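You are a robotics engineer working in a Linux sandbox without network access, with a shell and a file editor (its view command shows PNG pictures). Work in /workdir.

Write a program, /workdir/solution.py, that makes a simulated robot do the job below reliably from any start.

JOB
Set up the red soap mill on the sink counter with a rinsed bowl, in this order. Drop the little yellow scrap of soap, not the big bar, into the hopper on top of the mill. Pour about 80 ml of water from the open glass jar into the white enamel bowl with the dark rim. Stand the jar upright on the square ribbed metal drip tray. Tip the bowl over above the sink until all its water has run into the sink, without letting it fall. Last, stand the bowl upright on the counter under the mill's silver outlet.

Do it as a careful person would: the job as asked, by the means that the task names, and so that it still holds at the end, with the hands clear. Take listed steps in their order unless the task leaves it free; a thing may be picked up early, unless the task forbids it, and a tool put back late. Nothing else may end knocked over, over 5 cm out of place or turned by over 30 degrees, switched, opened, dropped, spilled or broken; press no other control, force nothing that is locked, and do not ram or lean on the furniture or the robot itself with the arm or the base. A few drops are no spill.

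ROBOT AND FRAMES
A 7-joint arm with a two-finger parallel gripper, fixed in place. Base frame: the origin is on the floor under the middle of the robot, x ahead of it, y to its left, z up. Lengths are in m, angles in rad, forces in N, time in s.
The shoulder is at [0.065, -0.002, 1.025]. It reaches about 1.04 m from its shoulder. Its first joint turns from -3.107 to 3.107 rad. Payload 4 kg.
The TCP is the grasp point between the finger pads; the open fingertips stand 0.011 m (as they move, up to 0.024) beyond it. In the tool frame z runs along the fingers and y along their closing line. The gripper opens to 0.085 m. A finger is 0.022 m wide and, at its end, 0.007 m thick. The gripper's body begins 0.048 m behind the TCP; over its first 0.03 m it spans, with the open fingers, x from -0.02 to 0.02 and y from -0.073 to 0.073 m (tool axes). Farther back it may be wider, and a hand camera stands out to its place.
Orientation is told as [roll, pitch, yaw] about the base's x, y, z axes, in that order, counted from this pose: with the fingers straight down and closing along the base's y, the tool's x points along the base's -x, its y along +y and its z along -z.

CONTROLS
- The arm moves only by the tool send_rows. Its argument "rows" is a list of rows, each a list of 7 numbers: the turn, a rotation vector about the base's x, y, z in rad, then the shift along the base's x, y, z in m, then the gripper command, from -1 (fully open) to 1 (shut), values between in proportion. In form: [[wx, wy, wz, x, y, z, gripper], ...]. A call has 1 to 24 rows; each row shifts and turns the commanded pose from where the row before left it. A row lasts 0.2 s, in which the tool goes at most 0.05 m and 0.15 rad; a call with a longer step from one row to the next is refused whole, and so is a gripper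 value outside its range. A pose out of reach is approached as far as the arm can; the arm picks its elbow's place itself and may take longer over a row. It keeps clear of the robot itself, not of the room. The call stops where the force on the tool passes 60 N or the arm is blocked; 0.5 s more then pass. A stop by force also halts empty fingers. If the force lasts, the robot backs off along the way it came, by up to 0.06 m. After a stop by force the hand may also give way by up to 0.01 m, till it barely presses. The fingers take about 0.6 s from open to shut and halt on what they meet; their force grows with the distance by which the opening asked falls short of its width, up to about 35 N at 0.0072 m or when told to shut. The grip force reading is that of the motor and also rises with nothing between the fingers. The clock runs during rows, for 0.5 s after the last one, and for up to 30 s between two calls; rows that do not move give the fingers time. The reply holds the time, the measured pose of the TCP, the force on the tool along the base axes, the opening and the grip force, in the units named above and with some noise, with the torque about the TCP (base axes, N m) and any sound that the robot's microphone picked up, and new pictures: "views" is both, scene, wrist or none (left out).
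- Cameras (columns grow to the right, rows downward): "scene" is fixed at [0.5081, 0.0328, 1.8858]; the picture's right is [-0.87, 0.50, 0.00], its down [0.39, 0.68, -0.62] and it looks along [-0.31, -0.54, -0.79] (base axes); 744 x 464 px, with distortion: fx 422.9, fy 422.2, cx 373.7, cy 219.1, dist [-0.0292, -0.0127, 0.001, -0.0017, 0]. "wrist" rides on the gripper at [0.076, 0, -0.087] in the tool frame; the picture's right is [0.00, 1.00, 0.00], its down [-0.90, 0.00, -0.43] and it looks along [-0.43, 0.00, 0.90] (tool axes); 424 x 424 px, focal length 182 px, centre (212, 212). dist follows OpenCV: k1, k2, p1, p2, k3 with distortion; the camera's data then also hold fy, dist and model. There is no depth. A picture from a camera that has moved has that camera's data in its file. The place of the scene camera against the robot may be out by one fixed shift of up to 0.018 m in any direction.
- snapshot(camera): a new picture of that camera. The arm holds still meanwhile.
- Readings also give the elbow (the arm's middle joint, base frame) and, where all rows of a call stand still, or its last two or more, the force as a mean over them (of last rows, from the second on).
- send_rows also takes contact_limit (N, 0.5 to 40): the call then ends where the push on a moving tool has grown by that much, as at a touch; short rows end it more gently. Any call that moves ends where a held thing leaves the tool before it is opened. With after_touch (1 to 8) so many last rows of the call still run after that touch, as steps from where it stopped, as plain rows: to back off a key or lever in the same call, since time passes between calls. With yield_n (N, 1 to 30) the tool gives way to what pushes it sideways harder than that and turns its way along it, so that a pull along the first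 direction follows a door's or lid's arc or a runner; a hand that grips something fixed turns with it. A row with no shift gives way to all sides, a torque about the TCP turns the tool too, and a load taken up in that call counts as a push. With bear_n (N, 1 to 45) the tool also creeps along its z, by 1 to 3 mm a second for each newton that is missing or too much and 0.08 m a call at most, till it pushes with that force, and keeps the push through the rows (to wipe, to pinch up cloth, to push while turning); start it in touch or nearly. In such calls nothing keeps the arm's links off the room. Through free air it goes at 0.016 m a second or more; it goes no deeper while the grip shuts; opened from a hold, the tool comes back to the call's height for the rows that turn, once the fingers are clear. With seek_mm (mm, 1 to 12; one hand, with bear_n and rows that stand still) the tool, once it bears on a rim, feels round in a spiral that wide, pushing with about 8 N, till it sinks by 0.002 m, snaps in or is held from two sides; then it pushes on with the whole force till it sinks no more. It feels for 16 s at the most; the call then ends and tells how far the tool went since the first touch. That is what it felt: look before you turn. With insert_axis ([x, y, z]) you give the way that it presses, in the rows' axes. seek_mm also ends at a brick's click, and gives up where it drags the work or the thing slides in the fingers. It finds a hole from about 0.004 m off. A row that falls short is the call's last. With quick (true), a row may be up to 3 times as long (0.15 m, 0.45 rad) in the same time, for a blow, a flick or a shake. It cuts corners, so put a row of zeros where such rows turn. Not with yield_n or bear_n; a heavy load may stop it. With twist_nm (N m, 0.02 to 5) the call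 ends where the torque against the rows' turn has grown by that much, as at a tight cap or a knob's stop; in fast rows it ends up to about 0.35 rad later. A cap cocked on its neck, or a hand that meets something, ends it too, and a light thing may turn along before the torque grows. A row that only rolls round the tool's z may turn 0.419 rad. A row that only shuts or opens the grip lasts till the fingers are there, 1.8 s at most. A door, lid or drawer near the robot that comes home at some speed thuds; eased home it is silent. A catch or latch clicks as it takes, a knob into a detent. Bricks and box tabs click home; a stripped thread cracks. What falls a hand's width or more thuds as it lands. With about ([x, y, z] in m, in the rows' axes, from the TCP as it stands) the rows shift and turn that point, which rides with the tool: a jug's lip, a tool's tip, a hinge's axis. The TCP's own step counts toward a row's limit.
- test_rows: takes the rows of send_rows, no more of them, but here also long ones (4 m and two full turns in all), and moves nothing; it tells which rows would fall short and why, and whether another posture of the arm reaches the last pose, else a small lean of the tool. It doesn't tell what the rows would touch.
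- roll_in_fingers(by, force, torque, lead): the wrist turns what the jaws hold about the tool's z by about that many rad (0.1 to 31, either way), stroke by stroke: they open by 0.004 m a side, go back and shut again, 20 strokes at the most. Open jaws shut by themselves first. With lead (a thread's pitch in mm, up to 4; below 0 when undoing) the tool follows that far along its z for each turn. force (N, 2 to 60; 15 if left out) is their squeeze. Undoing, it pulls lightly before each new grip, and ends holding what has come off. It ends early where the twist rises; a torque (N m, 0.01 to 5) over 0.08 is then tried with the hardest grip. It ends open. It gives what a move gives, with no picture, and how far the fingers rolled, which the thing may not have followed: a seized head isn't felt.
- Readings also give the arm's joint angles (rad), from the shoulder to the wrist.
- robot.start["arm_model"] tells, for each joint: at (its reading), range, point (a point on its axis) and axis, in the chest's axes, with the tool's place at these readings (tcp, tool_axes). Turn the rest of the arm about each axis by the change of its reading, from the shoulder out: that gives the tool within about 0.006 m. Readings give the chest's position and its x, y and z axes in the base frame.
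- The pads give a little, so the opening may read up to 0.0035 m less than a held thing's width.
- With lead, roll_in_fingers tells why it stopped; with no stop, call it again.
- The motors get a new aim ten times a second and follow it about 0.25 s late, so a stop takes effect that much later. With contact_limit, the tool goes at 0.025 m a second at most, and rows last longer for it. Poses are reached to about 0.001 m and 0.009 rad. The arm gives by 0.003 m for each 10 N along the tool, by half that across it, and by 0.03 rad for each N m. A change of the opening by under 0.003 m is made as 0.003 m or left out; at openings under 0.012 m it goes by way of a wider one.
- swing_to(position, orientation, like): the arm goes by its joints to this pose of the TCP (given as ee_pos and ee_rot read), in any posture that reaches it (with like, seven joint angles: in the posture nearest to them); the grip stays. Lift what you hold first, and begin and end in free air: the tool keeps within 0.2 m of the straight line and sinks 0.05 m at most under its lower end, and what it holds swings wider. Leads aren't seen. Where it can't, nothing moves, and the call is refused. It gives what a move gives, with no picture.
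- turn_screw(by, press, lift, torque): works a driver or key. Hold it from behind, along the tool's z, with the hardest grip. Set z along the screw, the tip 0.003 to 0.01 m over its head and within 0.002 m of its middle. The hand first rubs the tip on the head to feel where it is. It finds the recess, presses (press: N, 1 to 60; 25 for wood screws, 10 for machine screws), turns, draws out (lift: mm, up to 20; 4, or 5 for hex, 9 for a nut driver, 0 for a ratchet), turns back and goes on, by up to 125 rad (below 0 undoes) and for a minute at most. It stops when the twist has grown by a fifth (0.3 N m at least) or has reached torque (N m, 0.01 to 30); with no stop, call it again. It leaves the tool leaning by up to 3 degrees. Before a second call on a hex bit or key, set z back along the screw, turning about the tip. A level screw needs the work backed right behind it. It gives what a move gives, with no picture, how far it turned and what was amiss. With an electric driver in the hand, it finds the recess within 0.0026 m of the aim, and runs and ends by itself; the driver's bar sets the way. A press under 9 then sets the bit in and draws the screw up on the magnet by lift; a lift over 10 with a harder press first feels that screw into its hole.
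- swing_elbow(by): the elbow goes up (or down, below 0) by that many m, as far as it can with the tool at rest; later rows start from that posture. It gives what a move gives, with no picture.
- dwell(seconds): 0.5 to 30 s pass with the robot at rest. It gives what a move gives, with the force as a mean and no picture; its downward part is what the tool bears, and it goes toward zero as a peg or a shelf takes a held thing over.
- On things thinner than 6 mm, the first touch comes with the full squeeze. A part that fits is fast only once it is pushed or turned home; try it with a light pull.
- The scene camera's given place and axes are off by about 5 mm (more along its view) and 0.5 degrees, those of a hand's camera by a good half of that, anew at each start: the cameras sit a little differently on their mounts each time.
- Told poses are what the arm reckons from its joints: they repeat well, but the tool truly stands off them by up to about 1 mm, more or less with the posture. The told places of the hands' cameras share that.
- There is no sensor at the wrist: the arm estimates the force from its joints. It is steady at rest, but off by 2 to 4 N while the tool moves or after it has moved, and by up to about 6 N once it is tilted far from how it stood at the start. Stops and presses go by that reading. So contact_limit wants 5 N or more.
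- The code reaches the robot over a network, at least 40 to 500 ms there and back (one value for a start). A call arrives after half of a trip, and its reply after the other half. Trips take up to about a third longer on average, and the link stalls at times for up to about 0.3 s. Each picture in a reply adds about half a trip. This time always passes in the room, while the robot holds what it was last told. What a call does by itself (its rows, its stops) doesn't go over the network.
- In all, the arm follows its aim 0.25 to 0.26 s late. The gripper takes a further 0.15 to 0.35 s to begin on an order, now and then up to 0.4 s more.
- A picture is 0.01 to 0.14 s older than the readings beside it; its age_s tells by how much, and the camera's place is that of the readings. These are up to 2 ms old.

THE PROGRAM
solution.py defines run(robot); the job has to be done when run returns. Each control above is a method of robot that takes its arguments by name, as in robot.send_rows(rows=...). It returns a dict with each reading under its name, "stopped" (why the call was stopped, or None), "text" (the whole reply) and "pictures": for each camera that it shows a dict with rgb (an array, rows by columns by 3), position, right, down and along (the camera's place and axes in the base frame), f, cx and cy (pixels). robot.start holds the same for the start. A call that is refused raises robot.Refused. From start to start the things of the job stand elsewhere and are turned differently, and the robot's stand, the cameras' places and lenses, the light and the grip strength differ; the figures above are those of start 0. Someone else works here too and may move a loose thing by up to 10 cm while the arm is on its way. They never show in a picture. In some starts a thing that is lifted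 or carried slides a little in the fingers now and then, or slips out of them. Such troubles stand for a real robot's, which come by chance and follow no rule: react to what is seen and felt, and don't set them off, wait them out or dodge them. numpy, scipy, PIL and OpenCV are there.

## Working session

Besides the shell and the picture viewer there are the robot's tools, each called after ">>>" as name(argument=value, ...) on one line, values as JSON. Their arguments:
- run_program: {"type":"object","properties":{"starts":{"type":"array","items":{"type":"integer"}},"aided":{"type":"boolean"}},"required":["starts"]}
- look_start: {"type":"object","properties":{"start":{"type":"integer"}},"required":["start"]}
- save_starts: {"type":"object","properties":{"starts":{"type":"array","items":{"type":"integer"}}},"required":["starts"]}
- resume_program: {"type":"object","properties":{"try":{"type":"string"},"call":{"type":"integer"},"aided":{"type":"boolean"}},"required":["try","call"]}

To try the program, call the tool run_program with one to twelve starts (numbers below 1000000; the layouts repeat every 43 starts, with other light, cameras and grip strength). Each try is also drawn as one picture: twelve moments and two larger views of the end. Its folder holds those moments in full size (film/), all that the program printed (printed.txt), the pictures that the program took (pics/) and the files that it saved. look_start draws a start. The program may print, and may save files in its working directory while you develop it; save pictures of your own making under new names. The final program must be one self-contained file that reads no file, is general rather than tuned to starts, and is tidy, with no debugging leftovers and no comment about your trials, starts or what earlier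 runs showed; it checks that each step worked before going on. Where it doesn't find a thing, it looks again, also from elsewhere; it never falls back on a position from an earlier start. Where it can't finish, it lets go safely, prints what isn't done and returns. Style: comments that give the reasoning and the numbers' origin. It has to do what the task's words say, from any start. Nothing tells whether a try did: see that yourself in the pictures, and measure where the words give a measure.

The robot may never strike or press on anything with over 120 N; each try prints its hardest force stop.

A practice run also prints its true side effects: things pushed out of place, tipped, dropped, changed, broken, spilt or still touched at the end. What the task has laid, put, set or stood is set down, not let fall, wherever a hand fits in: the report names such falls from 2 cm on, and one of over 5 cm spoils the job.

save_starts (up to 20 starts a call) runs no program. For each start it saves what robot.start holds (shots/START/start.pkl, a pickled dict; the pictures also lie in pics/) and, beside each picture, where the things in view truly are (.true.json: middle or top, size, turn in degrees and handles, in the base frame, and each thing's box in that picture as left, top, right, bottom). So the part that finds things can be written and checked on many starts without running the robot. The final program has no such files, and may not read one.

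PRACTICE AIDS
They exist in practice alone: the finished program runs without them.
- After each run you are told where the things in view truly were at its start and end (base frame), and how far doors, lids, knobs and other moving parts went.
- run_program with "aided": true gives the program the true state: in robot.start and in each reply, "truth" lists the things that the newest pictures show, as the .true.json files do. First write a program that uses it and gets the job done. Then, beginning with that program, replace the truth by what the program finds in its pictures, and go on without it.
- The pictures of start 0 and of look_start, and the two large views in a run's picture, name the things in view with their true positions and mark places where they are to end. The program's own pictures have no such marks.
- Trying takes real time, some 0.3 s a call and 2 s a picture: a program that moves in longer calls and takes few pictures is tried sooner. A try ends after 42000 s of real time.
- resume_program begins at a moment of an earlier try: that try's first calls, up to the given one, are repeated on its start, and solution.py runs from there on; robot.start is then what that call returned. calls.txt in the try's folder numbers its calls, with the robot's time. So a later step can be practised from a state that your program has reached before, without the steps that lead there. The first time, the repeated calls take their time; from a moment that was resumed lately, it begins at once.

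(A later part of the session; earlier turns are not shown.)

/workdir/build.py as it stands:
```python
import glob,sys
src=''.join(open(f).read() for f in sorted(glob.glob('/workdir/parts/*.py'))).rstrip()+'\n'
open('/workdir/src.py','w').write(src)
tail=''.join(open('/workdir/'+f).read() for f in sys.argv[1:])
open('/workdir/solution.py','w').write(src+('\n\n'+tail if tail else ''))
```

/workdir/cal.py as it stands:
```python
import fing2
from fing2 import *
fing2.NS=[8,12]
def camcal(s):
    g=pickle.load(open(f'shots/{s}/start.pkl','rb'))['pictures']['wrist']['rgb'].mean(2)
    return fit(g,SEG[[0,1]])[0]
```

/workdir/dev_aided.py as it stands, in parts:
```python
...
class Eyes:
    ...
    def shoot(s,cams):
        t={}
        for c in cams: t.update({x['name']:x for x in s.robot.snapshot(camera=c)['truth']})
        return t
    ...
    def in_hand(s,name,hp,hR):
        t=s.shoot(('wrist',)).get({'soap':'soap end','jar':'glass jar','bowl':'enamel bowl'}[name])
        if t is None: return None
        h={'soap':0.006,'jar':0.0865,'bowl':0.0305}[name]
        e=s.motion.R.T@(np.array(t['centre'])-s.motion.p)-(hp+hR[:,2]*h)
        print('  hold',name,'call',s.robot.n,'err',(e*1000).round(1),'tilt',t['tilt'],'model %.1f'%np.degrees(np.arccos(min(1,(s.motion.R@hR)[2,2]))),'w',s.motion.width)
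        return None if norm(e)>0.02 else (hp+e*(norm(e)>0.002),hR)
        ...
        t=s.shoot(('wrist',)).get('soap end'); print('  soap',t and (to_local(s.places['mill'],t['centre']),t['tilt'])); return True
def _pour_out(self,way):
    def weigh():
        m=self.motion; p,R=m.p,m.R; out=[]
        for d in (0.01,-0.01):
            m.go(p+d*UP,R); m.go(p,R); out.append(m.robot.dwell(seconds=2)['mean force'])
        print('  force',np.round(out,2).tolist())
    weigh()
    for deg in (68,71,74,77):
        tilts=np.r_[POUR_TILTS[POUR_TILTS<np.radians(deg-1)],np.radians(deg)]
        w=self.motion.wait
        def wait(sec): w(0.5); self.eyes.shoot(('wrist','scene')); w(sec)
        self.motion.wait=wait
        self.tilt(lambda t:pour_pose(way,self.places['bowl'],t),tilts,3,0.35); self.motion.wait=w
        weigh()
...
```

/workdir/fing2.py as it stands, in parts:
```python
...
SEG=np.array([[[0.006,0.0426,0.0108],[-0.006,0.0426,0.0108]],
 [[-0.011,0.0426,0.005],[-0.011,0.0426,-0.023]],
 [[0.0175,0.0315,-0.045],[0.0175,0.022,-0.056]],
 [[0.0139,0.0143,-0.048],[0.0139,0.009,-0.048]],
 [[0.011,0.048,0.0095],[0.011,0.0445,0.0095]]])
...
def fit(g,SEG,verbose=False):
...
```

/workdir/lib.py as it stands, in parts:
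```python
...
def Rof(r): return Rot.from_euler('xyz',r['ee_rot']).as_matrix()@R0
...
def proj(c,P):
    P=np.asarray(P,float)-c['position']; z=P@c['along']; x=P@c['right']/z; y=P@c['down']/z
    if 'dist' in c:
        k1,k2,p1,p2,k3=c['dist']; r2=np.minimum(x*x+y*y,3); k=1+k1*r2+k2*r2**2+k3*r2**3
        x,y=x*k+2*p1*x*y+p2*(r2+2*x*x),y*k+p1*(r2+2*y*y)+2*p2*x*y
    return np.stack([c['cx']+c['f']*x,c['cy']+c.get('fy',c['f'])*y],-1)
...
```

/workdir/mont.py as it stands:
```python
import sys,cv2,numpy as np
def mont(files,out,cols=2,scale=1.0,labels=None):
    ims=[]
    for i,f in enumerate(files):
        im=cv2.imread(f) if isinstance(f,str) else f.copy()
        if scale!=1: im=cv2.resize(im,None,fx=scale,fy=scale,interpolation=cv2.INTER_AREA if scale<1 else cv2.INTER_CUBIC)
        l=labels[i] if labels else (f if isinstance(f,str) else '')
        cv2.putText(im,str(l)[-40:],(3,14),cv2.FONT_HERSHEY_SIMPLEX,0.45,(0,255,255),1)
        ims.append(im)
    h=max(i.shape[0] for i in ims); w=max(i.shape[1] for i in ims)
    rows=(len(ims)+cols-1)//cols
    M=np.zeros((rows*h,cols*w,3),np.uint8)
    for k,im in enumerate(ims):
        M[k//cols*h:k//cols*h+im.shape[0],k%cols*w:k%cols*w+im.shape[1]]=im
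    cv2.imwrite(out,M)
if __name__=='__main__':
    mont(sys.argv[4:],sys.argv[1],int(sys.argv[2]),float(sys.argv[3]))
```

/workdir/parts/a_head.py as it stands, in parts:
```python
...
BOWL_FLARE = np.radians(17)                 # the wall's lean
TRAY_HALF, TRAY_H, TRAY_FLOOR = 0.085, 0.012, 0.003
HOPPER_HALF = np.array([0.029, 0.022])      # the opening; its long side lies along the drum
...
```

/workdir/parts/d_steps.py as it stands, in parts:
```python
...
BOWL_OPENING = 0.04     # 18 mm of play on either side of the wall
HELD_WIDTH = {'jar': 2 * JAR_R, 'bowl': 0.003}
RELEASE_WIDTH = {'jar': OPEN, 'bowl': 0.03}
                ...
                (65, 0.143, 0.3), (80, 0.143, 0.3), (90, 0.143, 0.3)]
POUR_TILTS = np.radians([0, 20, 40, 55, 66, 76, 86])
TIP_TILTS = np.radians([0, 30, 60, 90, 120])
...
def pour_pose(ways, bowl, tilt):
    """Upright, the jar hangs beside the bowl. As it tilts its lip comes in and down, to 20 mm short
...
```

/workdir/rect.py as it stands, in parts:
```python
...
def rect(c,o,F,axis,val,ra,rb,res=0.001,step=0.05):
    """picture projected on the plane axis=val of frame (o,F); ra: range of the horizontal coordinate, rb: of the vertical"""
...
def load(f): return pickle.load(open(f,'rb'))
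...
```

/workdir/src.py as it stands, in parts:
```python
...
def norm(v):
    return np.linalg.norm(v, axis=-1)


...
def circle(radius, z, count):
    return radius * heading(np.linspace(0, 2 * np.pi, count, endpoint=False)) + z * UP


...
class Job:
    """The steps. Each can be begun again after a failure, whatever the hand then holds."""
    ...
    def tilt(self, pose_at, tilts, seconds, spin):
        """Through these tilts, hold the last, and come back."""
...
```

>>> run_program(starts=[0], aided=true)

```text
start 0: the program ran to its end; ended at 362 s after 163 calls; force stops 0; side effects: none; picture: runs/009_start0/film.png
truly, at the start (base frame, m): soap end middle [0.053, -0.52, 0.916], turned -152.0 degrees; soap mill hopper top [0.021, -0.658, 1.086], turned -135.0 degrees; glass jar middle [0.078, -0.427, 0.996], turned 126.0 degrees; enamel bowl middle [0.33, -0.429, 0.94], turned -37.0 degrees; drip tray top [0.383, -0.68, 0.911], turned 135.0 degrees; sink bowl middle [0.648, -0.266, 0.752], turned -135.0 degrees; mill catch spot top [0.083, -0.595, 0.91], turned 135.0 degrees
truly, at the end (base frame, m): soap end middle [0.027, -0.66, 1.098], turned 20.0 degrees; soap mill hopper top [0.021, -0.658, 1.086], turned -135.0 degrees; glass jar middle [0.382, -0.681, 1.0], turned 157.0 degrees; enamel bowl middle [0.082, -0.596, 0.94], turned -64.0 degrees; drip tray top [0.383, -0.68, 0.911], turned 135.0 degrees; sink bowl middle [0.648, -0.266, 0.752], turned -135.0 degrees; mill catch spot top [0.083, -0.595, 0.91], turned 135.0 degrees; soap mill pusher middle [0.141, -0.735, 0.951], turned -135.0 degrees; ribbed drip tray middle [0.383, -0.68, 0.916], turned 135.0 degrees; top wash counter drawer middle [0.083,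 -0.732, 0.787], slid to 0.0 (shut 0.0, open 0.475); iron water filter tap middle [0.381, -0.722, 1.229], turned to 0.0 degrees (shut 0.0, open 90.0); conditioner dispenser plunger middle [0.23, -0.88, 1.178], slid to -0.0 (shut 0.0, open 0.022); dosing cup middle [-0.083, -0.892, 0.948], turned -135.0 degrees
truly, parts that move: iron water filter tap turns from 0 (shut) to 90 (open) degrees: 0 at the start, 0 to 0 on the way, 0 at the end; soap mill crank turns from 0 (shut) to 360 (open) degrees: -0 at the start, -0 to -0 on the way, 0 at the end; conditioner dispenser plunger slides from 0 (shut) to 22 (open) mm: -0 at the start, -0 to -0 on the way, -0 at the end; top wash counter drawer slides from 0 (shut) to 475 (open) mm: 0 at the start, 0 to 0 on the way, 0 at the end; detergent dispenser plunger slides from 0 (shut) to 22 (open) mm: -0 at the start, -0 to -0 on the way, -0 at the end; token meter slide slides from 0 (shut) to 60 (open) mm: -0 at the start, -0 to -0 on the way, -0 at the end; tap spout turns from 0 (shut) to 60 (open) degrees: 0 at the start, 0 to 0 on the way, 0 at the end; tap lever turns from 0 (shut) to 40 (open) degrees: -0 at the start, -0 to -0 on the way, -0 at the end
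  hold soap call 19 err [-2.7 -0.7 -0.6] tilt 0 model 0.1 w 0.026
  hold soap call 25 err [ 0.7  1.6 -0.2] tilt 50 model 50.2 w 0.026
  soap (array([-0.0028,  0.0057,  1.098 ]), 80)
  hold jar call 43 err [-0.  -0.3  0.9] tilt 0 model 0.1 w 0.0627
  hold jar call 48 err [-0.6 -0.2  1.3] tilt 0 model 0.1 w 0.0627
  force [[2.27, -3.46, -4.06], [1.1, -2.84, -5.93]]
  hold jar call 64 err [-0.5 -0.3  0.2] tilt 0 model 0.5 w 0.0627
  force [[1.96, -1.81, -2.85], [0.71, -2.77, -4.73]]
  hold jar call 79 err [-0.3  0.9  0.8] tilt 0 model 0.4 w 0.0627
  force [[0.66, -1.97, -5.88], [-0.94, -0.83, -5.53]]
  hold jar call 93 err [-0.7  0.4  1.1] tilt 0 model 0.3 w 0.0627
  force [[1.02, -1.15, -5.36], [2.14, -1.67, -6.07]]
  hold jar call 107 err [0.2 0.3 0.6] tilt 0 model 0.4 w 0.0627
  force [[1.66, -3.95, -4.44], [0.68, -1.01, -7.84]]
  hold jar call 118 err [-0.5  0.1  1.1] tilt 0 model 0.4 w 0.0627
  STOP 122 stand_jar>set_down>glide stopped in row 7: the force on the tool changed by as much as was asked; the commanded pose now lies on the row's line, as far along as the tool got [0.1, -2.0, -1.8]
  hold bowl call 139 err [ 3.2 -0.3 -0.9] tilt 3 model 0.3 w 0.0065
  hold bowl call 143 err [ 1.4  0.  -0.8] tilt 2 model 0.2 w 0.0065
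  hold bowl call 151 err [1.  0.6 0.2] tilt 2 model 0.2 w 0.0065
  hold bowl call 155 err [ 0.2 -0.9 -0.6] tilt 3 model 0.3 w 0.0065
All steps are done.
calls 163 pictures 49 t 360.2 cpu 24
```

View /workdir/runs/009_start0/film.png

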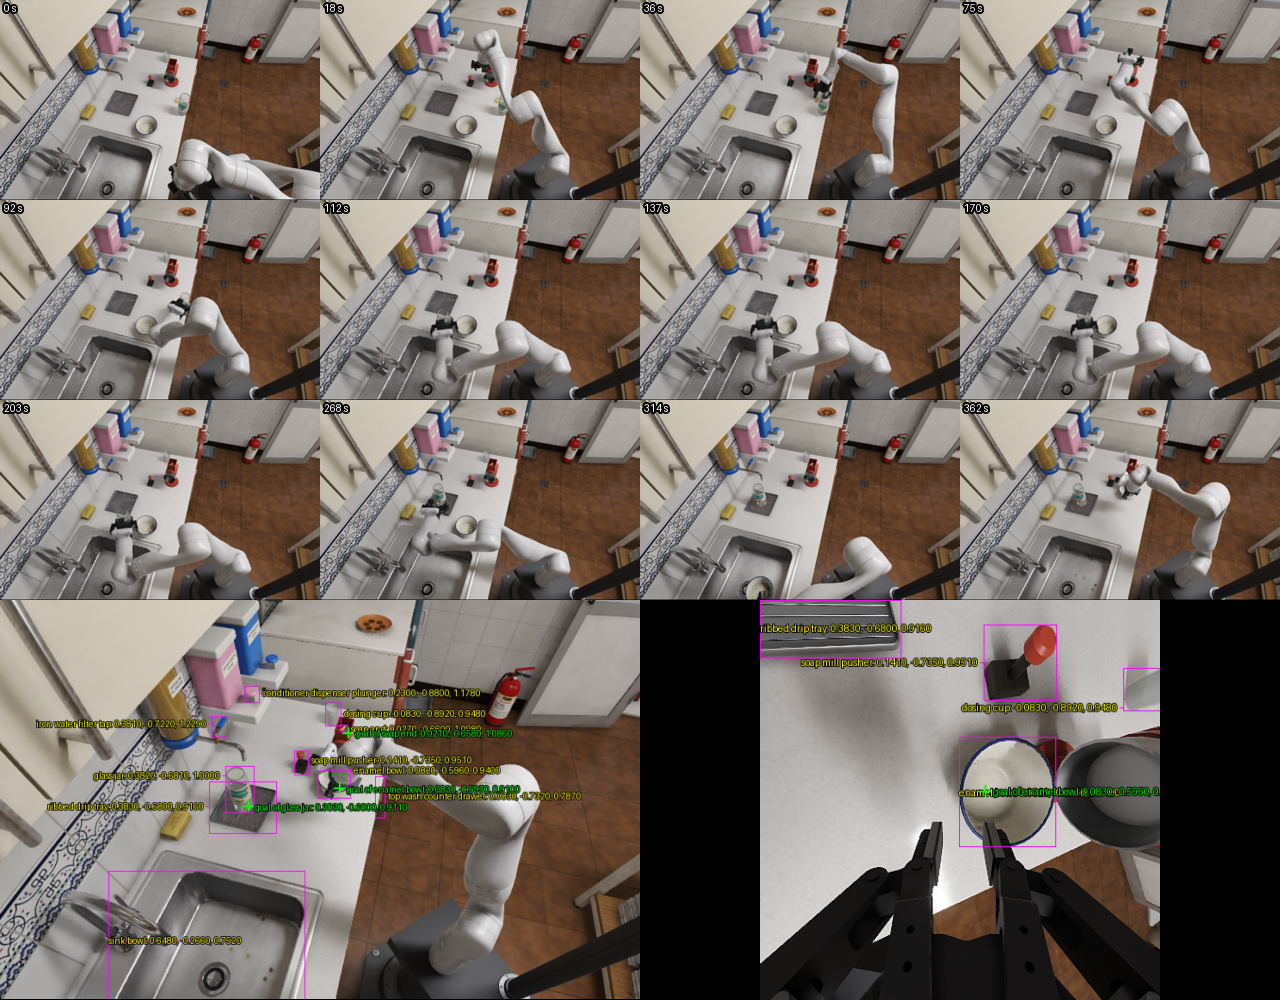

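```bash
cd /workdir && cat > pv.py <<'EOF'
"""list / montage of logged views: pv.py run [idx list] [cols] [scale]"""
import sys,glob,pickle,numpy as np
from mont import mont
def views(run): return [pickle.load(open(f,'rb')) for f in sorted(glob.glob(glob.glob(f'runs/{run}*')[0]+'/v*.pkl'))]
if __name__=='__main__':
    V=views(sys.argv[1])
    if len(sys.argv)==2:
        for i,v in enumerate(V): print(i,v['cam'],v['call'],v['who'],v['held'])
    else:
        I=eval(sys.argv[2]); mont([np.ascontiguousarray(V[i]['rgb'][...,::-1]) for i in I],'v/a.png',int(sys.argv[3]),float(sys.argv[4]),['%d %s'%(i,V[i]['who'][:24]) for i in I])
EOF
python3 pv.py 009
```

```text
0 wrist 4 find_things>survey>look>look>shoot None
1 scene 5 find_things>survey>look>look>shoot None
2 wrist 8 find_things>survey>look>look>shoot None
3 scene 9 find_things>survey>look>look>shoot None
4 wrist 13 drop_soap>take>pick>look>look>shoot None
5 scene 14 drop_soap>take>pick>look>look>shoot None
6 wrist 16 drop_soap>take>pick>still_there>shoot None
7 wrist 19 drop_soap>take>pick>check_hold>in_hand>shoot soap
8 wrist 25 drop_soap>check_hold>in_hand>shoot soap
9 wrist 26 drop_soap>look>look>shoot soap
10 scene 27 drop_soap>look>look>shoot soap
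11 wrist 31 drop_soap>soap_in_hopper>shoot None
12 wrist 35 pour>take>pick>look>look>shoot None
13 scene 36 pour>take>pick>look>look>shoot None
14 wrist 38 pour>take>pick>still_there>shoot None
15 wrist 43 pour>take>pick>check_hold>in_hand>shoot jar
16 wrist 48 pour>carry>check_hold>in_hand>shoot jar
17 wrist 49 pour>carry>look>look>shoot jar
18 scene 50 pour>carry>look>look>shoot jar
19 wrist 60 pour>_pour_out>tilt>wait>shoot jar
20 scene 61 pour>_pour_out>tilt>wait>shoot jar
21 wrist 64 pour>_pour_out>tilt>check_hold>in_hand>shoot jar
22 wrist 75 pour>_pour_out>tilt>wait>shoot jar
23 scene 76 pour>_pour_out>tilt>wait>shoot jar
24 wrist 79 pour>_pour_out>tilt>check_hold>in_hand>shoot jar
25 wrist 89 pour>_pour_out>tilt>wait>shoot jar
26 scene 90 pour>_pour_out>tilt>wait>shoot jar
27 wrist 93 pour>_pour_out>tilt>check_hold>in_hand>shoot jar
28 wrist 103 pour>_pour_out>tilt>wait>shoot jar
29 scene 104 pour>_pour_out>tilt>wait>shoot jar
30 wrist 107 pour>_pour_out>tilt>check_hold>in_hand>shoot jar
31 wrist 118 stand_jar>set_down>carry>check_hold>in_hand>shoot jar
32 wrist 119 stand_jar>set_down>carry>look>look>shoot jar
33 scene 120 stand_jar>set_down>carry>look>look>shoot jar
34 wrist 125 stand_jar>set_down>look>look>shoot None
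35 scene 126 stand_jar>set_down>look>look>shoot None
36 wrist 132 tip_bowl>take>pick>look>look>shoot None
37 scene 133 tip_bowl>take>pick>look>look>shoot None
38 wrist 135 tip_bowl>take>pick>still_there>shoot None
39 wrist 139 tip_bowl>take>pick>check_hold>in_hand>shoot bowl
40 wrist 143 tip_bowl>carry>check_hold>in_hand>shoot bowl
41 wrist 144 tip_bowl>carry>look>look>shoot bowl
42 scene 145 tip_bowl>carry>look>look>shoot bowl
43 wrist 151 tip_bowl>tilt>check_hold>in_hand>shoot bowl
44 wrist 155 stand_bowl>set_down>carry>check_hold>in_hand>shoot bowl
45 wrist 156 stand_bowl>set_down>carry>look>look>shoot bowl
46 scene 157 stand_bowl>set_down>carry>look>look>shoot bowl
47 wrist 162 stand_bowl>set_down>look>look>shoot None
48 scene 163 stand_bowl>set_down>look>look>shoot None
```

```bash
cd /workdir && python3 pv.py 009 "[12,16,19,21,22,24,25,27,28,30,31,34]" 4 0.95
```

```text
(no output)
```

View /workdir/v/a.png

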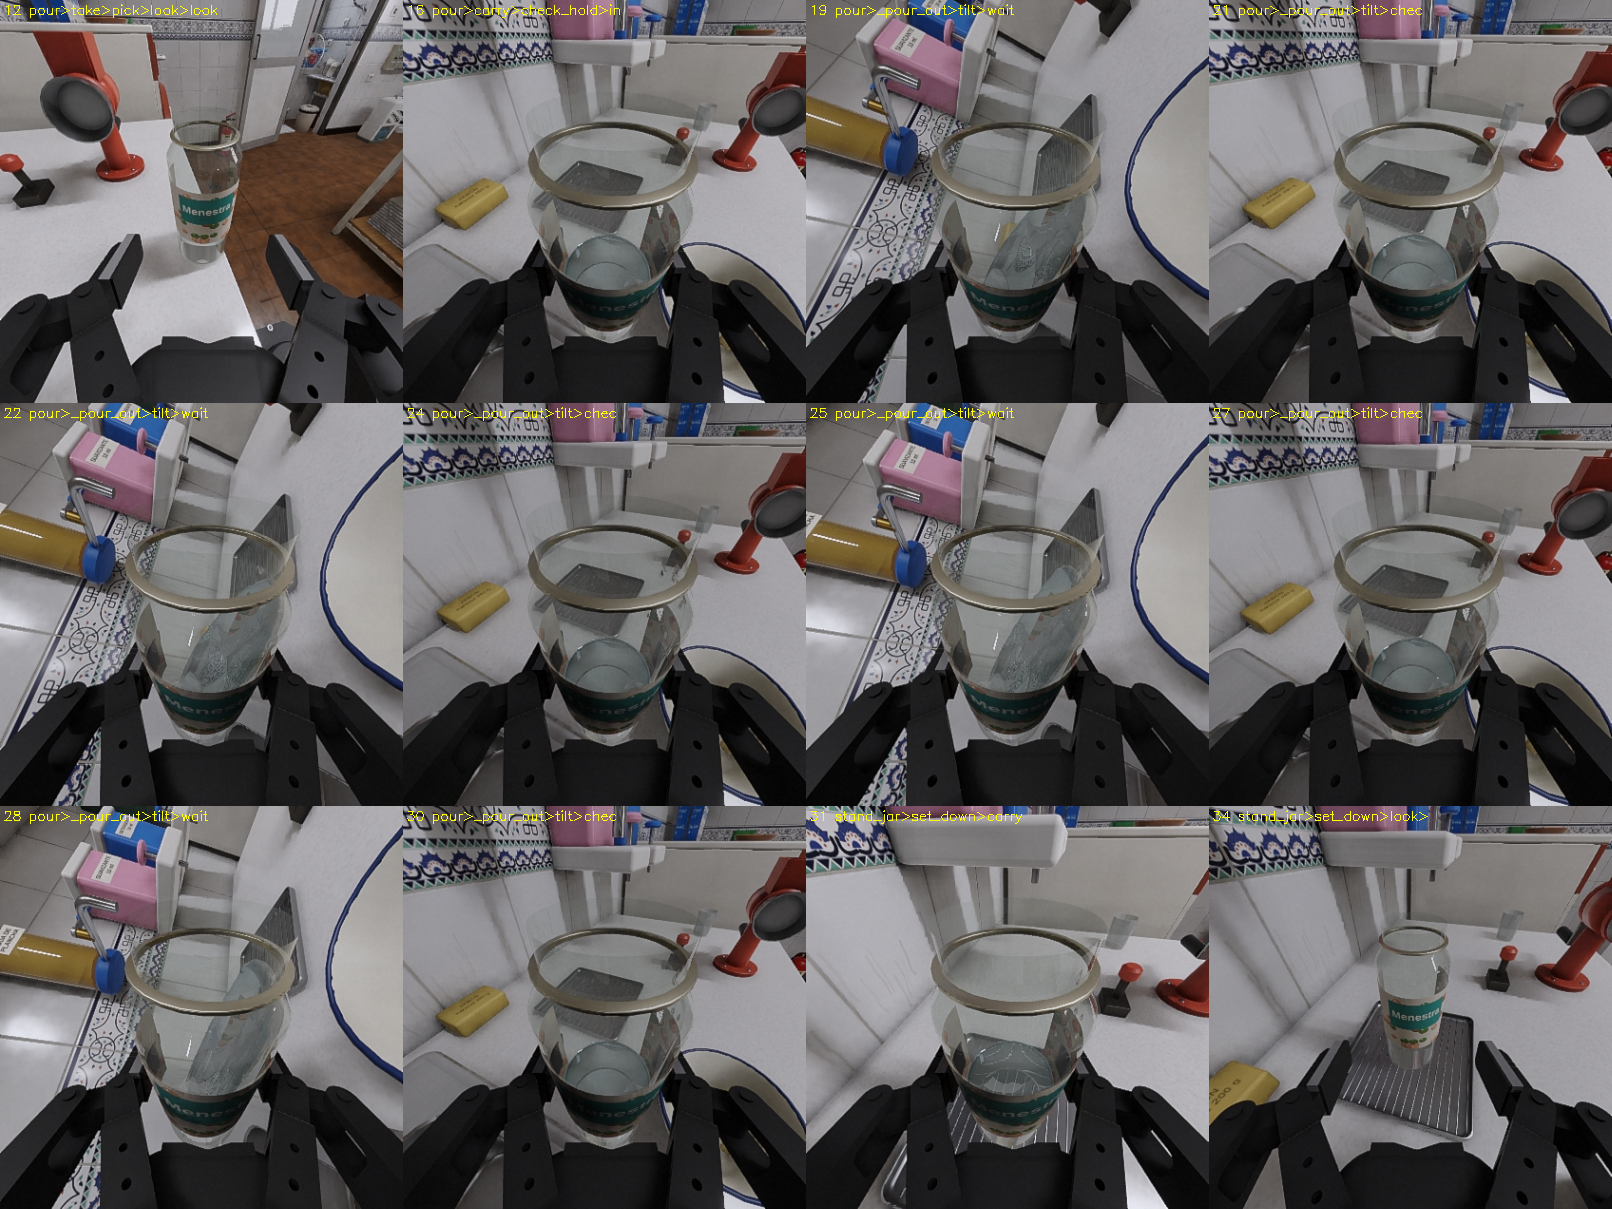

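```bash
cd /workdir && cat > wat.py <<'EOF'
from pv import *
from lib import proj,Rof
from cal import *
import src as S
def calview(v,x): return adj(v,x) if v['cam']=='wrist' else v
def runcal(run):
    st=pickle.load(open(glob.glob(f'runs/{run}*')[0]+'/start.pkl','rb'))
    return fit(st['pictures']['wrist']['rgb'].mean(2),SEG[[0,1]])[0]
def jarpose(v):
    p=np.array(v['reading']['ee_pos']); R=Rof(v['reading']); return p+R@v['hold'][0],R@v['hold'][1]
def zoom(v,box,k,curves=()):
    u0,v0,u1,v1=box; im=cv2.resize(np.ascontiguousarray(v['rgb'][v0:v1,u0:u1,::-1]),None,fx=k,fy=k,interpolation=cv2.INTER_CUBIC)
    im=np.uint8(np.clip(255*(im/255.)**0.7*1.15,0,255))
    for P,col,lab in curves:
        uv=(proj(v,P)-[u0,v0])*k
        for q in uv: cv2.circle(im,tuple(np.int32(q)),1,col,-1)
        cv2.putText(im,lab,tuple(np.int32(uv[0])+[3,3]),0,0.4,col)
    return im
if __name__=='__main__':
    V=views('009'); x=runcal('009'); print(x); ims=[]
    for i in (16,30):
        v=calview(V[i],x); p,R=jarpose(v)
        ims.append(zoom(v,(120,90,304,360),3.4))
    cs=[(p+S.circle(0.0295,h,16)@R.T,(0,255,0),'%d'%(h*1000)) for h in (0.003,0.02,0.04,0.06,0.08)]+[(p+S.circle(0.0275,0.162,30)@R.T,(0,0,255),'ring'),(p+S.circle(0.026,0.173,30)@R.T,(255,0,0),'lip')]
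    ims.append(zoom(v,(120,90,304,360),3.4,cs))
    mont(ims,'v/a.png',3,1,[16,30,30])
EOF
python3 wat.py
```

```text
[-0.0021 -0.0022  0.0045  0.0003 -0.0011 -0.0019]
```

View /workdir/v/a.png

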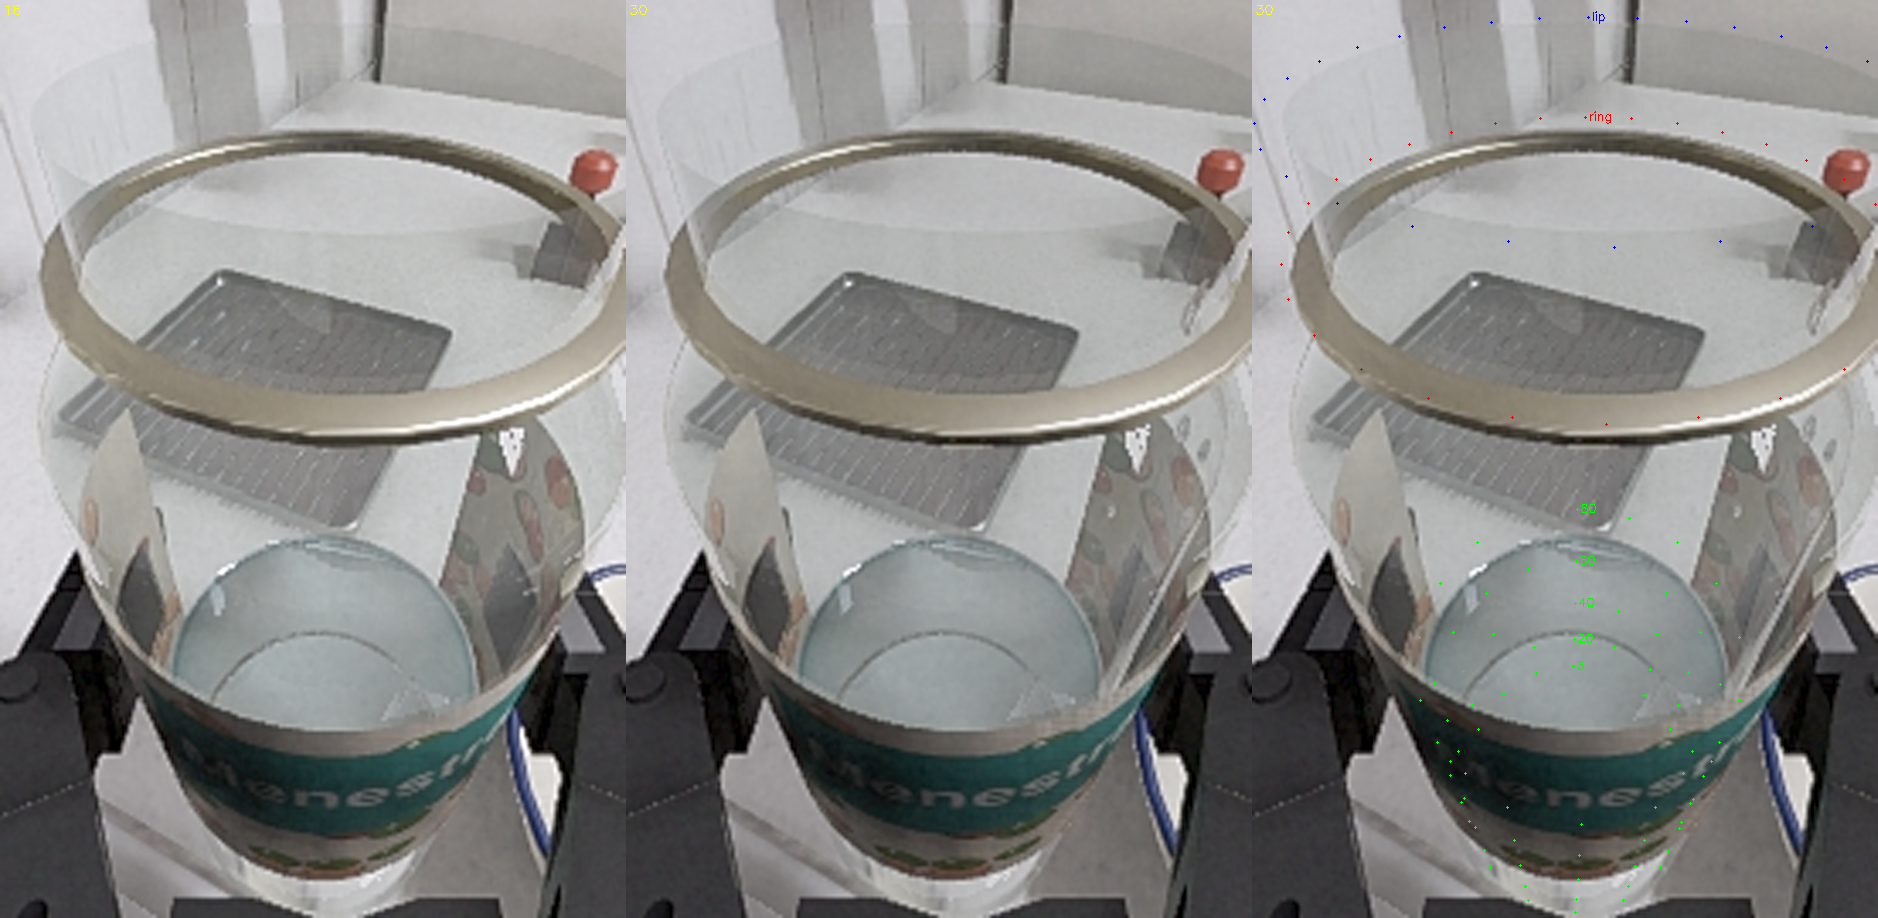

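```bash
cd /workdir && ls runs/006_start15 runs/005_start9 | tr '\n' ' '; cat > tmp.py <<'EOF'
from wat import *
def side(v,foot,res=0.0003):
    d=foot-v['position']; d[2]=0; d/=np.linalg.norm(d); F=np.array([np.cross(d,[0,0,1]),d,[0,0,1]]).T
    im=rect(v,foot,F,'y',0,(-0.05,0.05),(-0.03,0.19),res,0.01); print((v['position']-foot)@F)
    return np.uint8(np.clip(255*(im/255.)**0.8*1.1,0,255))
V=views('009'); x=runcal('009'); ims=[]
for i in (12,34):
    v=calview(V[i],x); t=[t for t in v['truth'] if t['name']=='glass jar'][0]; print(t); ims.append(side(v,np.array(t['centre'])-[0,0,0.0865]))
for s in (1,5,16):
  for f in sorted(glob.glob(f'runs/007_start{s}/j?.pkl'))[:1]:
    v=adj(load(f),camcal(s)); t=[t for t in v['truth'] if t['name']=='glass jar'][0]; ims.append(side(v,np.array(t['centre'])-[0,0,0.0865]))
mont(ims,'v/a.png',5,1,['']*9)
EOF
python3 tmp.py
```

```text
runs/005_start9: a0.pkl a0.png a1.pkl a1.png a10.pkl a10.png a2.pkl a2.png a3.pkl a3.png a4.pkl a4.png a5.pkl a5.png a6.pkl a6.png a7.pkl a7.png a8.pkl a8.png a9.pkl a9.png calls.txt film film.png log.pkl pics printed.txt s0.pkl s0.png s1.pkl s1.png solution.py  runs/006_start15: a0.pkl a0.png a1.pkl a1.png a10.pkl a10.png a11.pkl a11.png a12.pkl a12.png a2.pkl a2.png a3.pkl a3.png a4.pkl a4.png a5.pkl a5.png a6.pkl a6.png a7.pkl a7.png a8.pkl a8.png a9.pkl a9.png calls.txt film film.png log.pkl pics printed.txt sa0.pkl sa0.png sa1.pkl sa1.png sa10.pkl sa10.png sa11.pkl sa11.png sa12.pkl sa12.png sa2.pkl sa2.png sa3.pkl sa3.png sa4.pkl sa4.png sa5.pkl sa5.png sa6.pkl sa6.png sa7.pkl sa7.png sa8.pkl sa8.png sa9.pkl sa9.png solution.py {'name': 'glass jar', 'centre': [0.078, -0.427, 0.996], 'size': [0.064, 0.064, 0.173], 'yaw': 126.0, 'tilt': 0, 'foot_top_z': [0.91, 1.083]}
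[-0.     -0.1351  0.2149]
{'name': 'glass jar', 'centre': [0.382, -0.681, 1.0], 'size': [0.064, 0.064, 0.173], 'yaw': 157.0, 'tilt': 0, 'foot_top_z': [0.914, 1.087]}
[ 0.     -0.1363  0.2152]
[-0.     -0.0175  0.3742]
[-0.     -0.0131  0.3702]
[-0.     -0.0137  0.3695]
```

View /workdir/v/a.png

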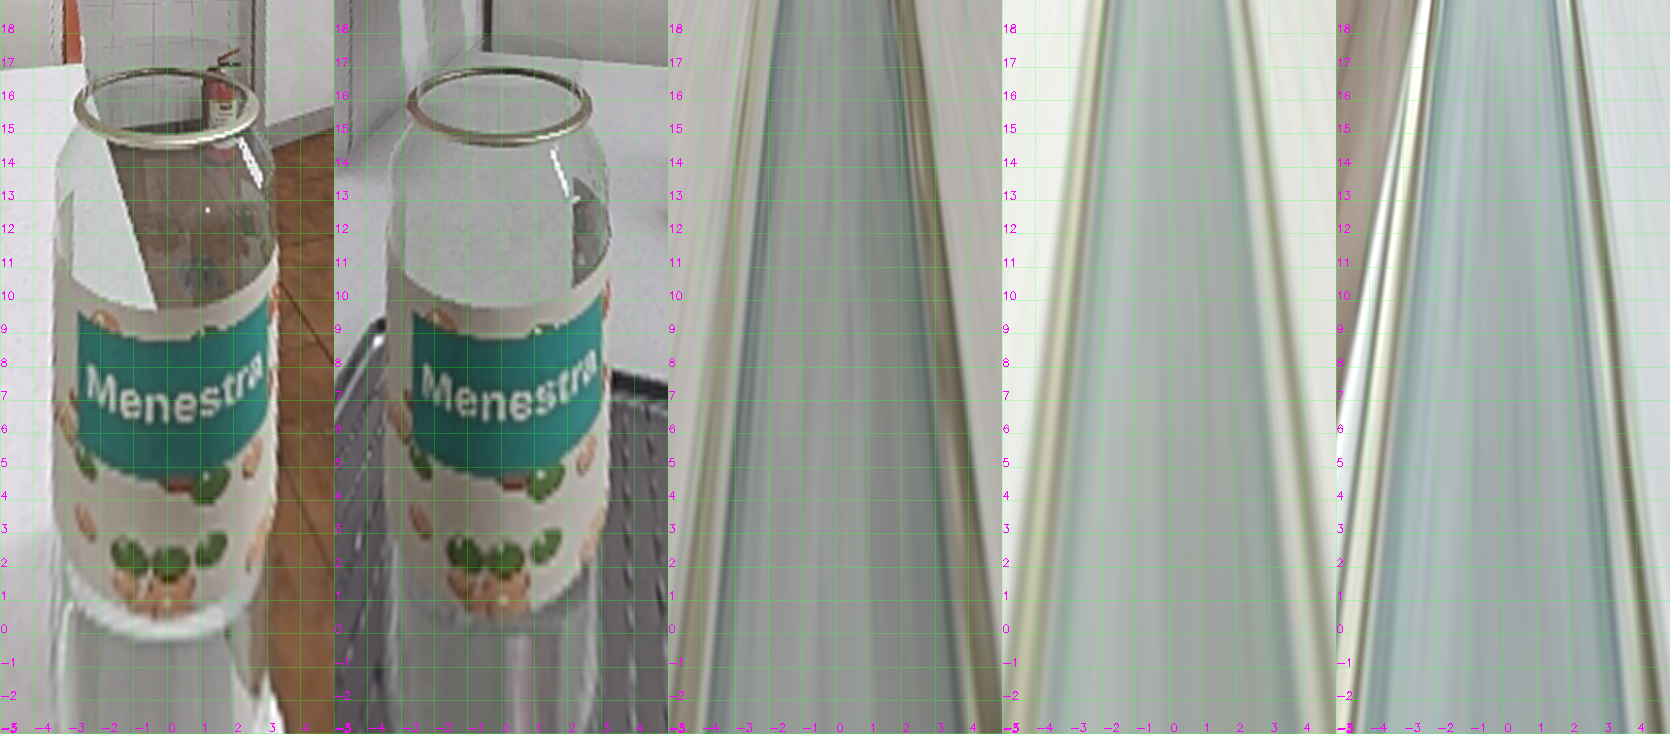

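```bash
cd /workdir && export OMP_NUM_THREADS=1 OPENBLAS_NUM_THREADS=1
python3 - <<'EOF'
f='parts/d_steps.py'; s=open(f).read()
s=s.replace("POUR_TILTS = np.radians([0, 20, 40, 55, 66, 76, 86])","POUR_TILTS = np.radians([0, 20, 40, 55, 66, 78, 92])").replace("'bowl': 0.003}","'bowl': 0.0065}")
open(f,'w').write(s)
f='parts/a_head.py'; s=open(f).read()
s=s.replace("0.085, 0.012, 0.003","0.085, 0.012, 0.004")
open(f,'w').write(s)
f='dev_aided.py'; s=open(f).read()
s=s.replace("        print('  hold',name","        if norm(e)>0.004 or abs(t['tilt']-np.degrees(np.arccos(min(1,(s.motion.R@hR)[2,2]))))>4: print('  hold',name")
a=s.index('def _pour_out')
s=s[:a]+'''def _pour_out(self,way):
    for deg in (78,80,82,84,86):
        tilts=np.r_[POUR_TILTS[POUR_TILTS<np.radians(deg-1)],np.radians(deg)]
        w=self.motion.wait
        def wait(sec):
            if deg in (80,84): self.eyes.shoot(('wrist',))
            w(sec)
        self.motion.wait=wait
        self.tilt(lambda t:pour_pose(way,self.places['bowl'],t),tilts,4,0.35); self.motion.wait=w
Job.pour_out=_pour_out
'''
open(f,'w').write(s)
EOF
python3 build.py dev_aided.py dev_log.py
```

```text
(no output)
```

>>> run_program(starts=[1,3,38,12], aided=true)

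```text
start 1: the program ran to its end; ended at 288 s after 140 calls; force stops 0; side effects: none; picture: runs/010_start1/film.png
truly, at the start (base frame, m): soap end middle [0.429, -0.427, 0.916], turned 17.0 degrees; soap mill hopper top [0.53, -0.45, 1.086], turned -90.0 degrees; glass jar middle [0.546, -0.29, 0.996], turned 133.0 degrees; enamel bowl middle [0.534, -0.092, 0.94], turned 1.0 degrees; drip tray top [0.76, -0.255, 0.911], turned -180.0 degrees; sink bowl middle [0.696, 0.27, 0.752], turned -90.0 degrees; mill catch spot top [0.53, -0.362, 0.91], turned -180.0 degrees; tap spout middle [0.852, 0.27, 1.182], turned to 0.0 degrees (shut 0.0, open 60.0)
truly, at the end (base frame, m): soap end middle [0.534, -0.449, 1.091], turned 99.0 degrees; soap mill hopper top [0.53, -0.45, 1.086], turned -90.0 degrees; glass jar middle [0.76, -0.255, 1.0], turned -166.0 degrees; enamel bowl middle [0.53, -0.362, 0.94], turned -21.0 degrees; drip tray top [0.76, -0.255, 0.911], turned -180.0 degrees; sink bowl middle [0.696, 0.27, 0.752], turned -90.0 degrees; mill catch spot top [0.53, -0.362, 0.91], turned -180.0 degrees; soap mill crank middle [0.53, -0.467, 1.045], turned to -0.0 degrees (shut 0.0, open 360.0); soap mill pusher middle [0.67, -0.42, 0.951], turned -90.0 degrees; ribbed drip tray middle [0.76, -0.255, 0.916], turned -180.0 degrees; top wash counter drawer middle [0.627, -0.459, 0.787], slid to 0.0 (shut 0.0, open 0.475); iron water filter tap middle [0.83, -0.241, 1.229], turned to 0.0 degrees (shut 0.0, open 90.0); conditioner dispenser plunger middle [0.835, -0.46, 1.178], slid to -0.0 (shut 0.0, open 0.022)
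truly, parts that move: tap spout turns from 0 (shut) to 60 (open) degrees: 0 at the start, 0 to 0 on the way, 0 at the end; tap lever turns from 0 (shut) to 40 (open) degrees: -0 at the start, -0 to -0 on the way, -0 at the end; soap mill crank turns from 0 (shut) to 360 (open) degrees: -0 at the start, -0 to -0 on the way, -0 at the end; iron water filter tap turns from 0 (shut) to 90 (open) degrees: 0 at the start, 0 to 0 on the way, 0 at the end; conditioner dispenser plunger slides from 0 (shut) to 22 (open) mm: -0 at the start, -0 to -0 on the way, -0 at the end; top wash counter drawer slides from 0 (shut) to 475 (open) mm: 0 at the start, 0 to 0 on the way, 0 at the end; detergent dispenser plunger slides from 0 (shut) to 22 (open) mm: -0 at the start, -0 to -0 on the way, -0 at the end; second wash counter drawer slides from 0 (shut) to 475 (open) mm: 0 at the start, 0 to 0 on the way, 0 at the end
  hold soap call 20 err [-43.8  16.  110.2] tilt 0 model 0.1 w 0.0163
the soap scrap into the hopper: the soap is not in the fingers
  soap (array([-0.001,  0.004,  1.091]), 11)
  hold bowl call 116 err [ 4.3 -1.4 -1. ] tilt 2 model 0.1 w 0.0065
All steps are done.
calls 140 pictures 50 t 287.9 cpu 21

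start 3: the program ran to its end; ended at 312 s after 136 calls; force stops 0; side effects: none; picture: runs/010_start3/film.png
truly, at the start (base frame, m): soap end middle [0.088, -0.557, 0.916], turned 42.0 degrees; soap mill hopper top [-0.014, -0.764, 1.086], turned -135.0 degrees; glass jar middle [0.044, -0.668, 0.996], turned 40.0 degrees; enamel bowl middle [0.309, -0.514, 0.94], turned 134.0 degrees; drip tray top [0.291, -0.73, 0.911], turned 135.0 degrees; sink bowl middle [0.613, -0.372, 0.752], turned -135.0 degrees; sponge middle [0.727, 0.049, 0.926]; sponge middle [0.8, 0.121, 0.926]
truly, at the end (base frame, m): soap end middle [-0.022, -0.774, 1.099], turned 167.0 degrees; soap mill hopper top [-0.014, -0.764, 1.086], turned -135.0 degrees; glass jar middle [0.292, -0.732, 1.0], turned 114.0 degrees; enamel bowl middle [0.049, -0.702, 0.94], turned 108.0 degrees; drip tray top [0.291, -0.73, 0.911], turned 135.0 degrees; sink bowl middle [0.613, -0.372, 0.752], turned -135.0 degrees; mill catch spot top [0.048, -0.701, 0.91], turned 135.0 degrees; soap mill crank middle [-0.026, -0.776, 1.045], turned to -0.0 degrees (shut 0.0, open 360.0); soap mill pusher middle [0.106, -0.841, 0.951], turned -135.0 degrees; ribbed drip tray middle [0.291, -0.73, 0.916], turned 135.0 degrees; top wash counter drawer middle [0.048, -0.838, 0.787], slid to 0.0 (shut 0.0, open 0.475); iron water filter tap middle [0.346, -0.828, 1.229], turned to 0.0 degrees (shut 0.0, open 90.0); conditioner dispenser plunger middle [0.194, -0.986, 1.178], slid to -0.0 (shut 0.0, open 0.022); dosing cup middle [-0.175, -0.942, 0.948], turned -135.0 degrees; laundry soap bar middle [0.503, -0.758, 0.927], turned -135.0 degrees
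truly, parts that move: tap spout turns from 0 (shut) to 60 (open) degrees: 0 at the start, 0 to 0 on the way, 0 at the end; iron water filter tap turns from 0 (shut) to 90 (open) degrees: 0 at the start, 0 to 0 on the way, 0 at the end; soap mill crank turns from 0 (shut) to 360 (open) degrees: -0 at the start, -0 to -0 on the way, -0 at the end; conditioner dispenser plunger slides from 0 (shut) to 22 (open) mm: -0 at the start, -0 to -0 on the way, -0 at the end; top wash counter drawer slides from 0 (shut) to 475 (open) mm: 0 at the start, 0 to 0 on the way, 0 at the end; detergent dispenser plunger slides from 0 (shut) to 22 (open) mm: -0 at the start, -0 to -0 on the way, -0 at the end; tap lever turns from 0 (shut) to 40 (open) degrees: -0 at the start, -0 to -0 on the way, -0 at the end
  hold soap call 19 err [ 1.6 81.7 84.9] tilt 0 model 0.1 w 0.0165
the soap scrap into the hopper: the soap is not in the fingers
  soap (array([0.0127, 0.0014, 1.099 ]), 90)
All steps are done.
calls 136 pictures 50 t 310.7 cpu 25

start 38: the program ran to its end; ended at 355 s after 145 calls; force stops 0; side effects: none; picture: runs/010_start38/film.png
truly, at the start (base frame, m): soap end middle [0.112, -0.619, 0.916], turned 96.0 degrees; soap mill hopper top [0.057, -0.693, 1.086], turned -135.0 degrees; glass jar middle [0.19, -0.517, 0.996], turned -45.0 degrees; enamel bowl middle [0.301, -0.583, 0.94], turned 41.0 degrees; drip tray top [0.419, -0.716, 0.911], turned 135.0 degrees; sink bowl middle [0.683, -0.302, 0.752], turned -135.0 degrees; mill catch spot top [0.119, -0.631, 0.91], turned 135.0 degrees
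truly, at the end (base frame, m): soap end middle [0.059, -0.701, 1.091], turned 42.0 degrees; soap mill hopper top [0.057, -0.693, 1.086], turned -135.0 degrees; glass jar middle [0.439, -0.696, 1.0], turned -135.0 degrees; enamel bowl middle [0.119, -0.632, 0.94], turned 15.0 degrees; drip tray top [0.419, -0.716, 0.911], turned 135.0 degrees; sink bowl middle [0.683, -0.302, 0.752], turned -135.0 degrees; mill catch spot top [0.119, -0.631, 0.91], turned 135.0 degrees; soap mill crank middle [0.045, -0.705, 1.045], turned to 0.0 degrees (shut 0.0, open 360.0); soap mill pusher middle [0.177, -0.771, 0.951], turned -135.0 degrees; ribbed drip tray middle [0.419, -0.716, 0.916], turned 135.0 degrees; top wash counter drawer middle [0.119, -0.767, 0.787], slid to 0.0 (shut 0.0, open 0.475); iron water filter tap middle [0.417, -0.757, 1.229], turned to 0.0 degrees (shut 0.0, open 90.0); conditioner dispenser plunger middle [0.265, -0.916, 1.178], slid to -0.0 (shut 0.0, open 0.022); dosing cup middle [-0.047, -0.928, 0.948], turned -135.0 degrees
truly, parts that move: tap spout turns from 0 (shut) to 60 (open) degrees: 0 at the start, 0 to 0 on the way, 0 at the end; iron water filter tap turns from 0 (shut) to 90 (open) degrees: 0 at the start, 0 to 0 on the way, 0 at the end; soap mill crank turns from 0 (shut) to 360 (open) degrees: -0 at the start, -0 to -0 on the way, 0 at the end; conditioner dispenser plunger slides from 0 (shut) to 22 (open) mm: -0 at the start, -0 to -0 on the way, -0 at the end; top wash counter drawer slides from 0 (shut) to 475 (open) mm: 0 at the start, 0 to 0 on the way, 0 at the end; detergent dispenser plunger slides from 0 (shut) to 22 (open) mm: -0 at the start, -0 to -0 on the way, -0 at the end; tap lever turns from 0 (shut) to 40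 (open) degrees: -0 at the start, -0 to -0 on the way, -0 at the end; second wash counter drawer slides from 0 (shut) to 475 (open) mm: 0 at the start, 0 to 0 on the way, 0 at the end
  STOP 26 drop_soap>take>set_down>glide stopped in row 9: the force on the tool changed by as much as was asked; the commanded pose now lies on the row's line, as far along as the tool got [0.3, -0.2, -3.4]
  hold soap call 42 err [2.4 0.1 4.1] tilt 1 model 0.0 w 0.0264
  soap (array([0.0042, 0.0071, 1.091 ]), 11)
  hold bowl call 121 err [ 4.1 -0.8 -1.7] tilt 3 model 0.2 w 0.0037
All steps are done.
calls 145 pictures 53 t 353.2 cpu 29

start 12: the program ran to its end; ended at 269 s after 119 calls; force stops 0; side effects: none; picture: runs/010_start12/film.png
truly, at the start (base frame, m): soap end middle [0.065, -0.638, 0.916], turned 13.0 degrees; soap mill hopper top [0.021, -0.728, 1.086], turned -135.0 degrees; glass jar middle [0.165, -0.593, 0.996], turned 42.0 degrees; enamel bowl middle [0.226, -0.477, 0.94], turned -118.0 degrees; drip tray top [0.335, -0.74, 0.911], turned 135.0 degrees; sink bowl middle [0.648, -0.337, 0.752], turned -135.0 degrees; mill catch spot top [0.083, -0.666, 0.91], turned 135.0 degrees; sponge middle [0.763, 0.084, 0.926]; sponge middle [0.835, 0.156, 0.926]; kettle switch middle [0.931, -0.064, 0.948], turned to 0.0 degrees (shut 0.0, open 14.0)
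truly, at the end (base frame, m): soap end middle [0.028, -0.731, 1.091], turned 45.0 degrees; soap mill hopper top [0.021, -0.728, 1.086], turned -135.0 degrees; glass jar middle [0.335, -0.741, 1.0], turned 27.0 degrees; enamel bowl middle [0.084, -0.666, 0.94], turned -143.0 degrees; drip tray top [0.335, -0.74, 0.911], turned 135.0 degrees; sink bowl middle [0.648, -0.337, 0.752], turned -135.0 degrees; mill catch spot top [0.083, -0.666, 0.91], turned 135.0 degrees; soap mill crank middle [0.009, -0.74, 1.045], turned to -0.0 degrees (shut 0.0, open 360.0); soap mill pusher middle [0.141, -0.806, 0.951], turned -135.0 degrees; ribbed drip tray middle [0.335, -0.74, 0.916], turned 135.0 degrees; top wash counter drawer middle [0.083, -0.803, 0.787], slid to 0.0 (shut 0.0, open 0.475); iron water filter tap middle [0.381, -0.793, 1.229], turned to 0.0 degrees (shut 0.0, open 90.0); conditioner dispenser plunger middle [0.23, -0.951, 1.178], slid to -0.0 (shut 0.0, open 0.022)
truly, parts that move: kettle switch turns from 0 (shut) to 14 (open) degrees: 0 at the start, 0 to 0 on the way, 0 at the end; tap spout turns from 0 (shut) to 60 (open) degrees: 0 at the start, 0 to 0 on the way, 0 at the end; iron water filter tap turns from 0 (shut) to 90 (open) degrees: 0 at the start, 0 to 0 on the way, 0 at the end; soap mill crank turns from 0 (shut) to 360 (open) degrees: -0 at the start, -0 to -0 on the way, -0 at the end; conditioner dispenser plunger slides from 0 (shut) to 22 (open) mm: -0 at the start, -0 to -0 on the way, -0 at the end; top wash counter drawer slides from 0 (shut) to 475 (open) mm: 0 at the start, 0 to 0 on the way, 0 at the end; second wash counter drawer slides from 0 (shut) to 475 (open) mm: 0 at the start, 0 to 0 on the way, 0 at the end; detergent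 dispenser plunger slides from 0 (shut) to 22 (open) mm: -0 at the start, -0 to -0 on the way, -0 at the end
  soap (array([-0.0028,  0.0071,  1.091 ]), 11)
All steps are done.
calls 119 pictures 44 t 267.8 cpu 25
```

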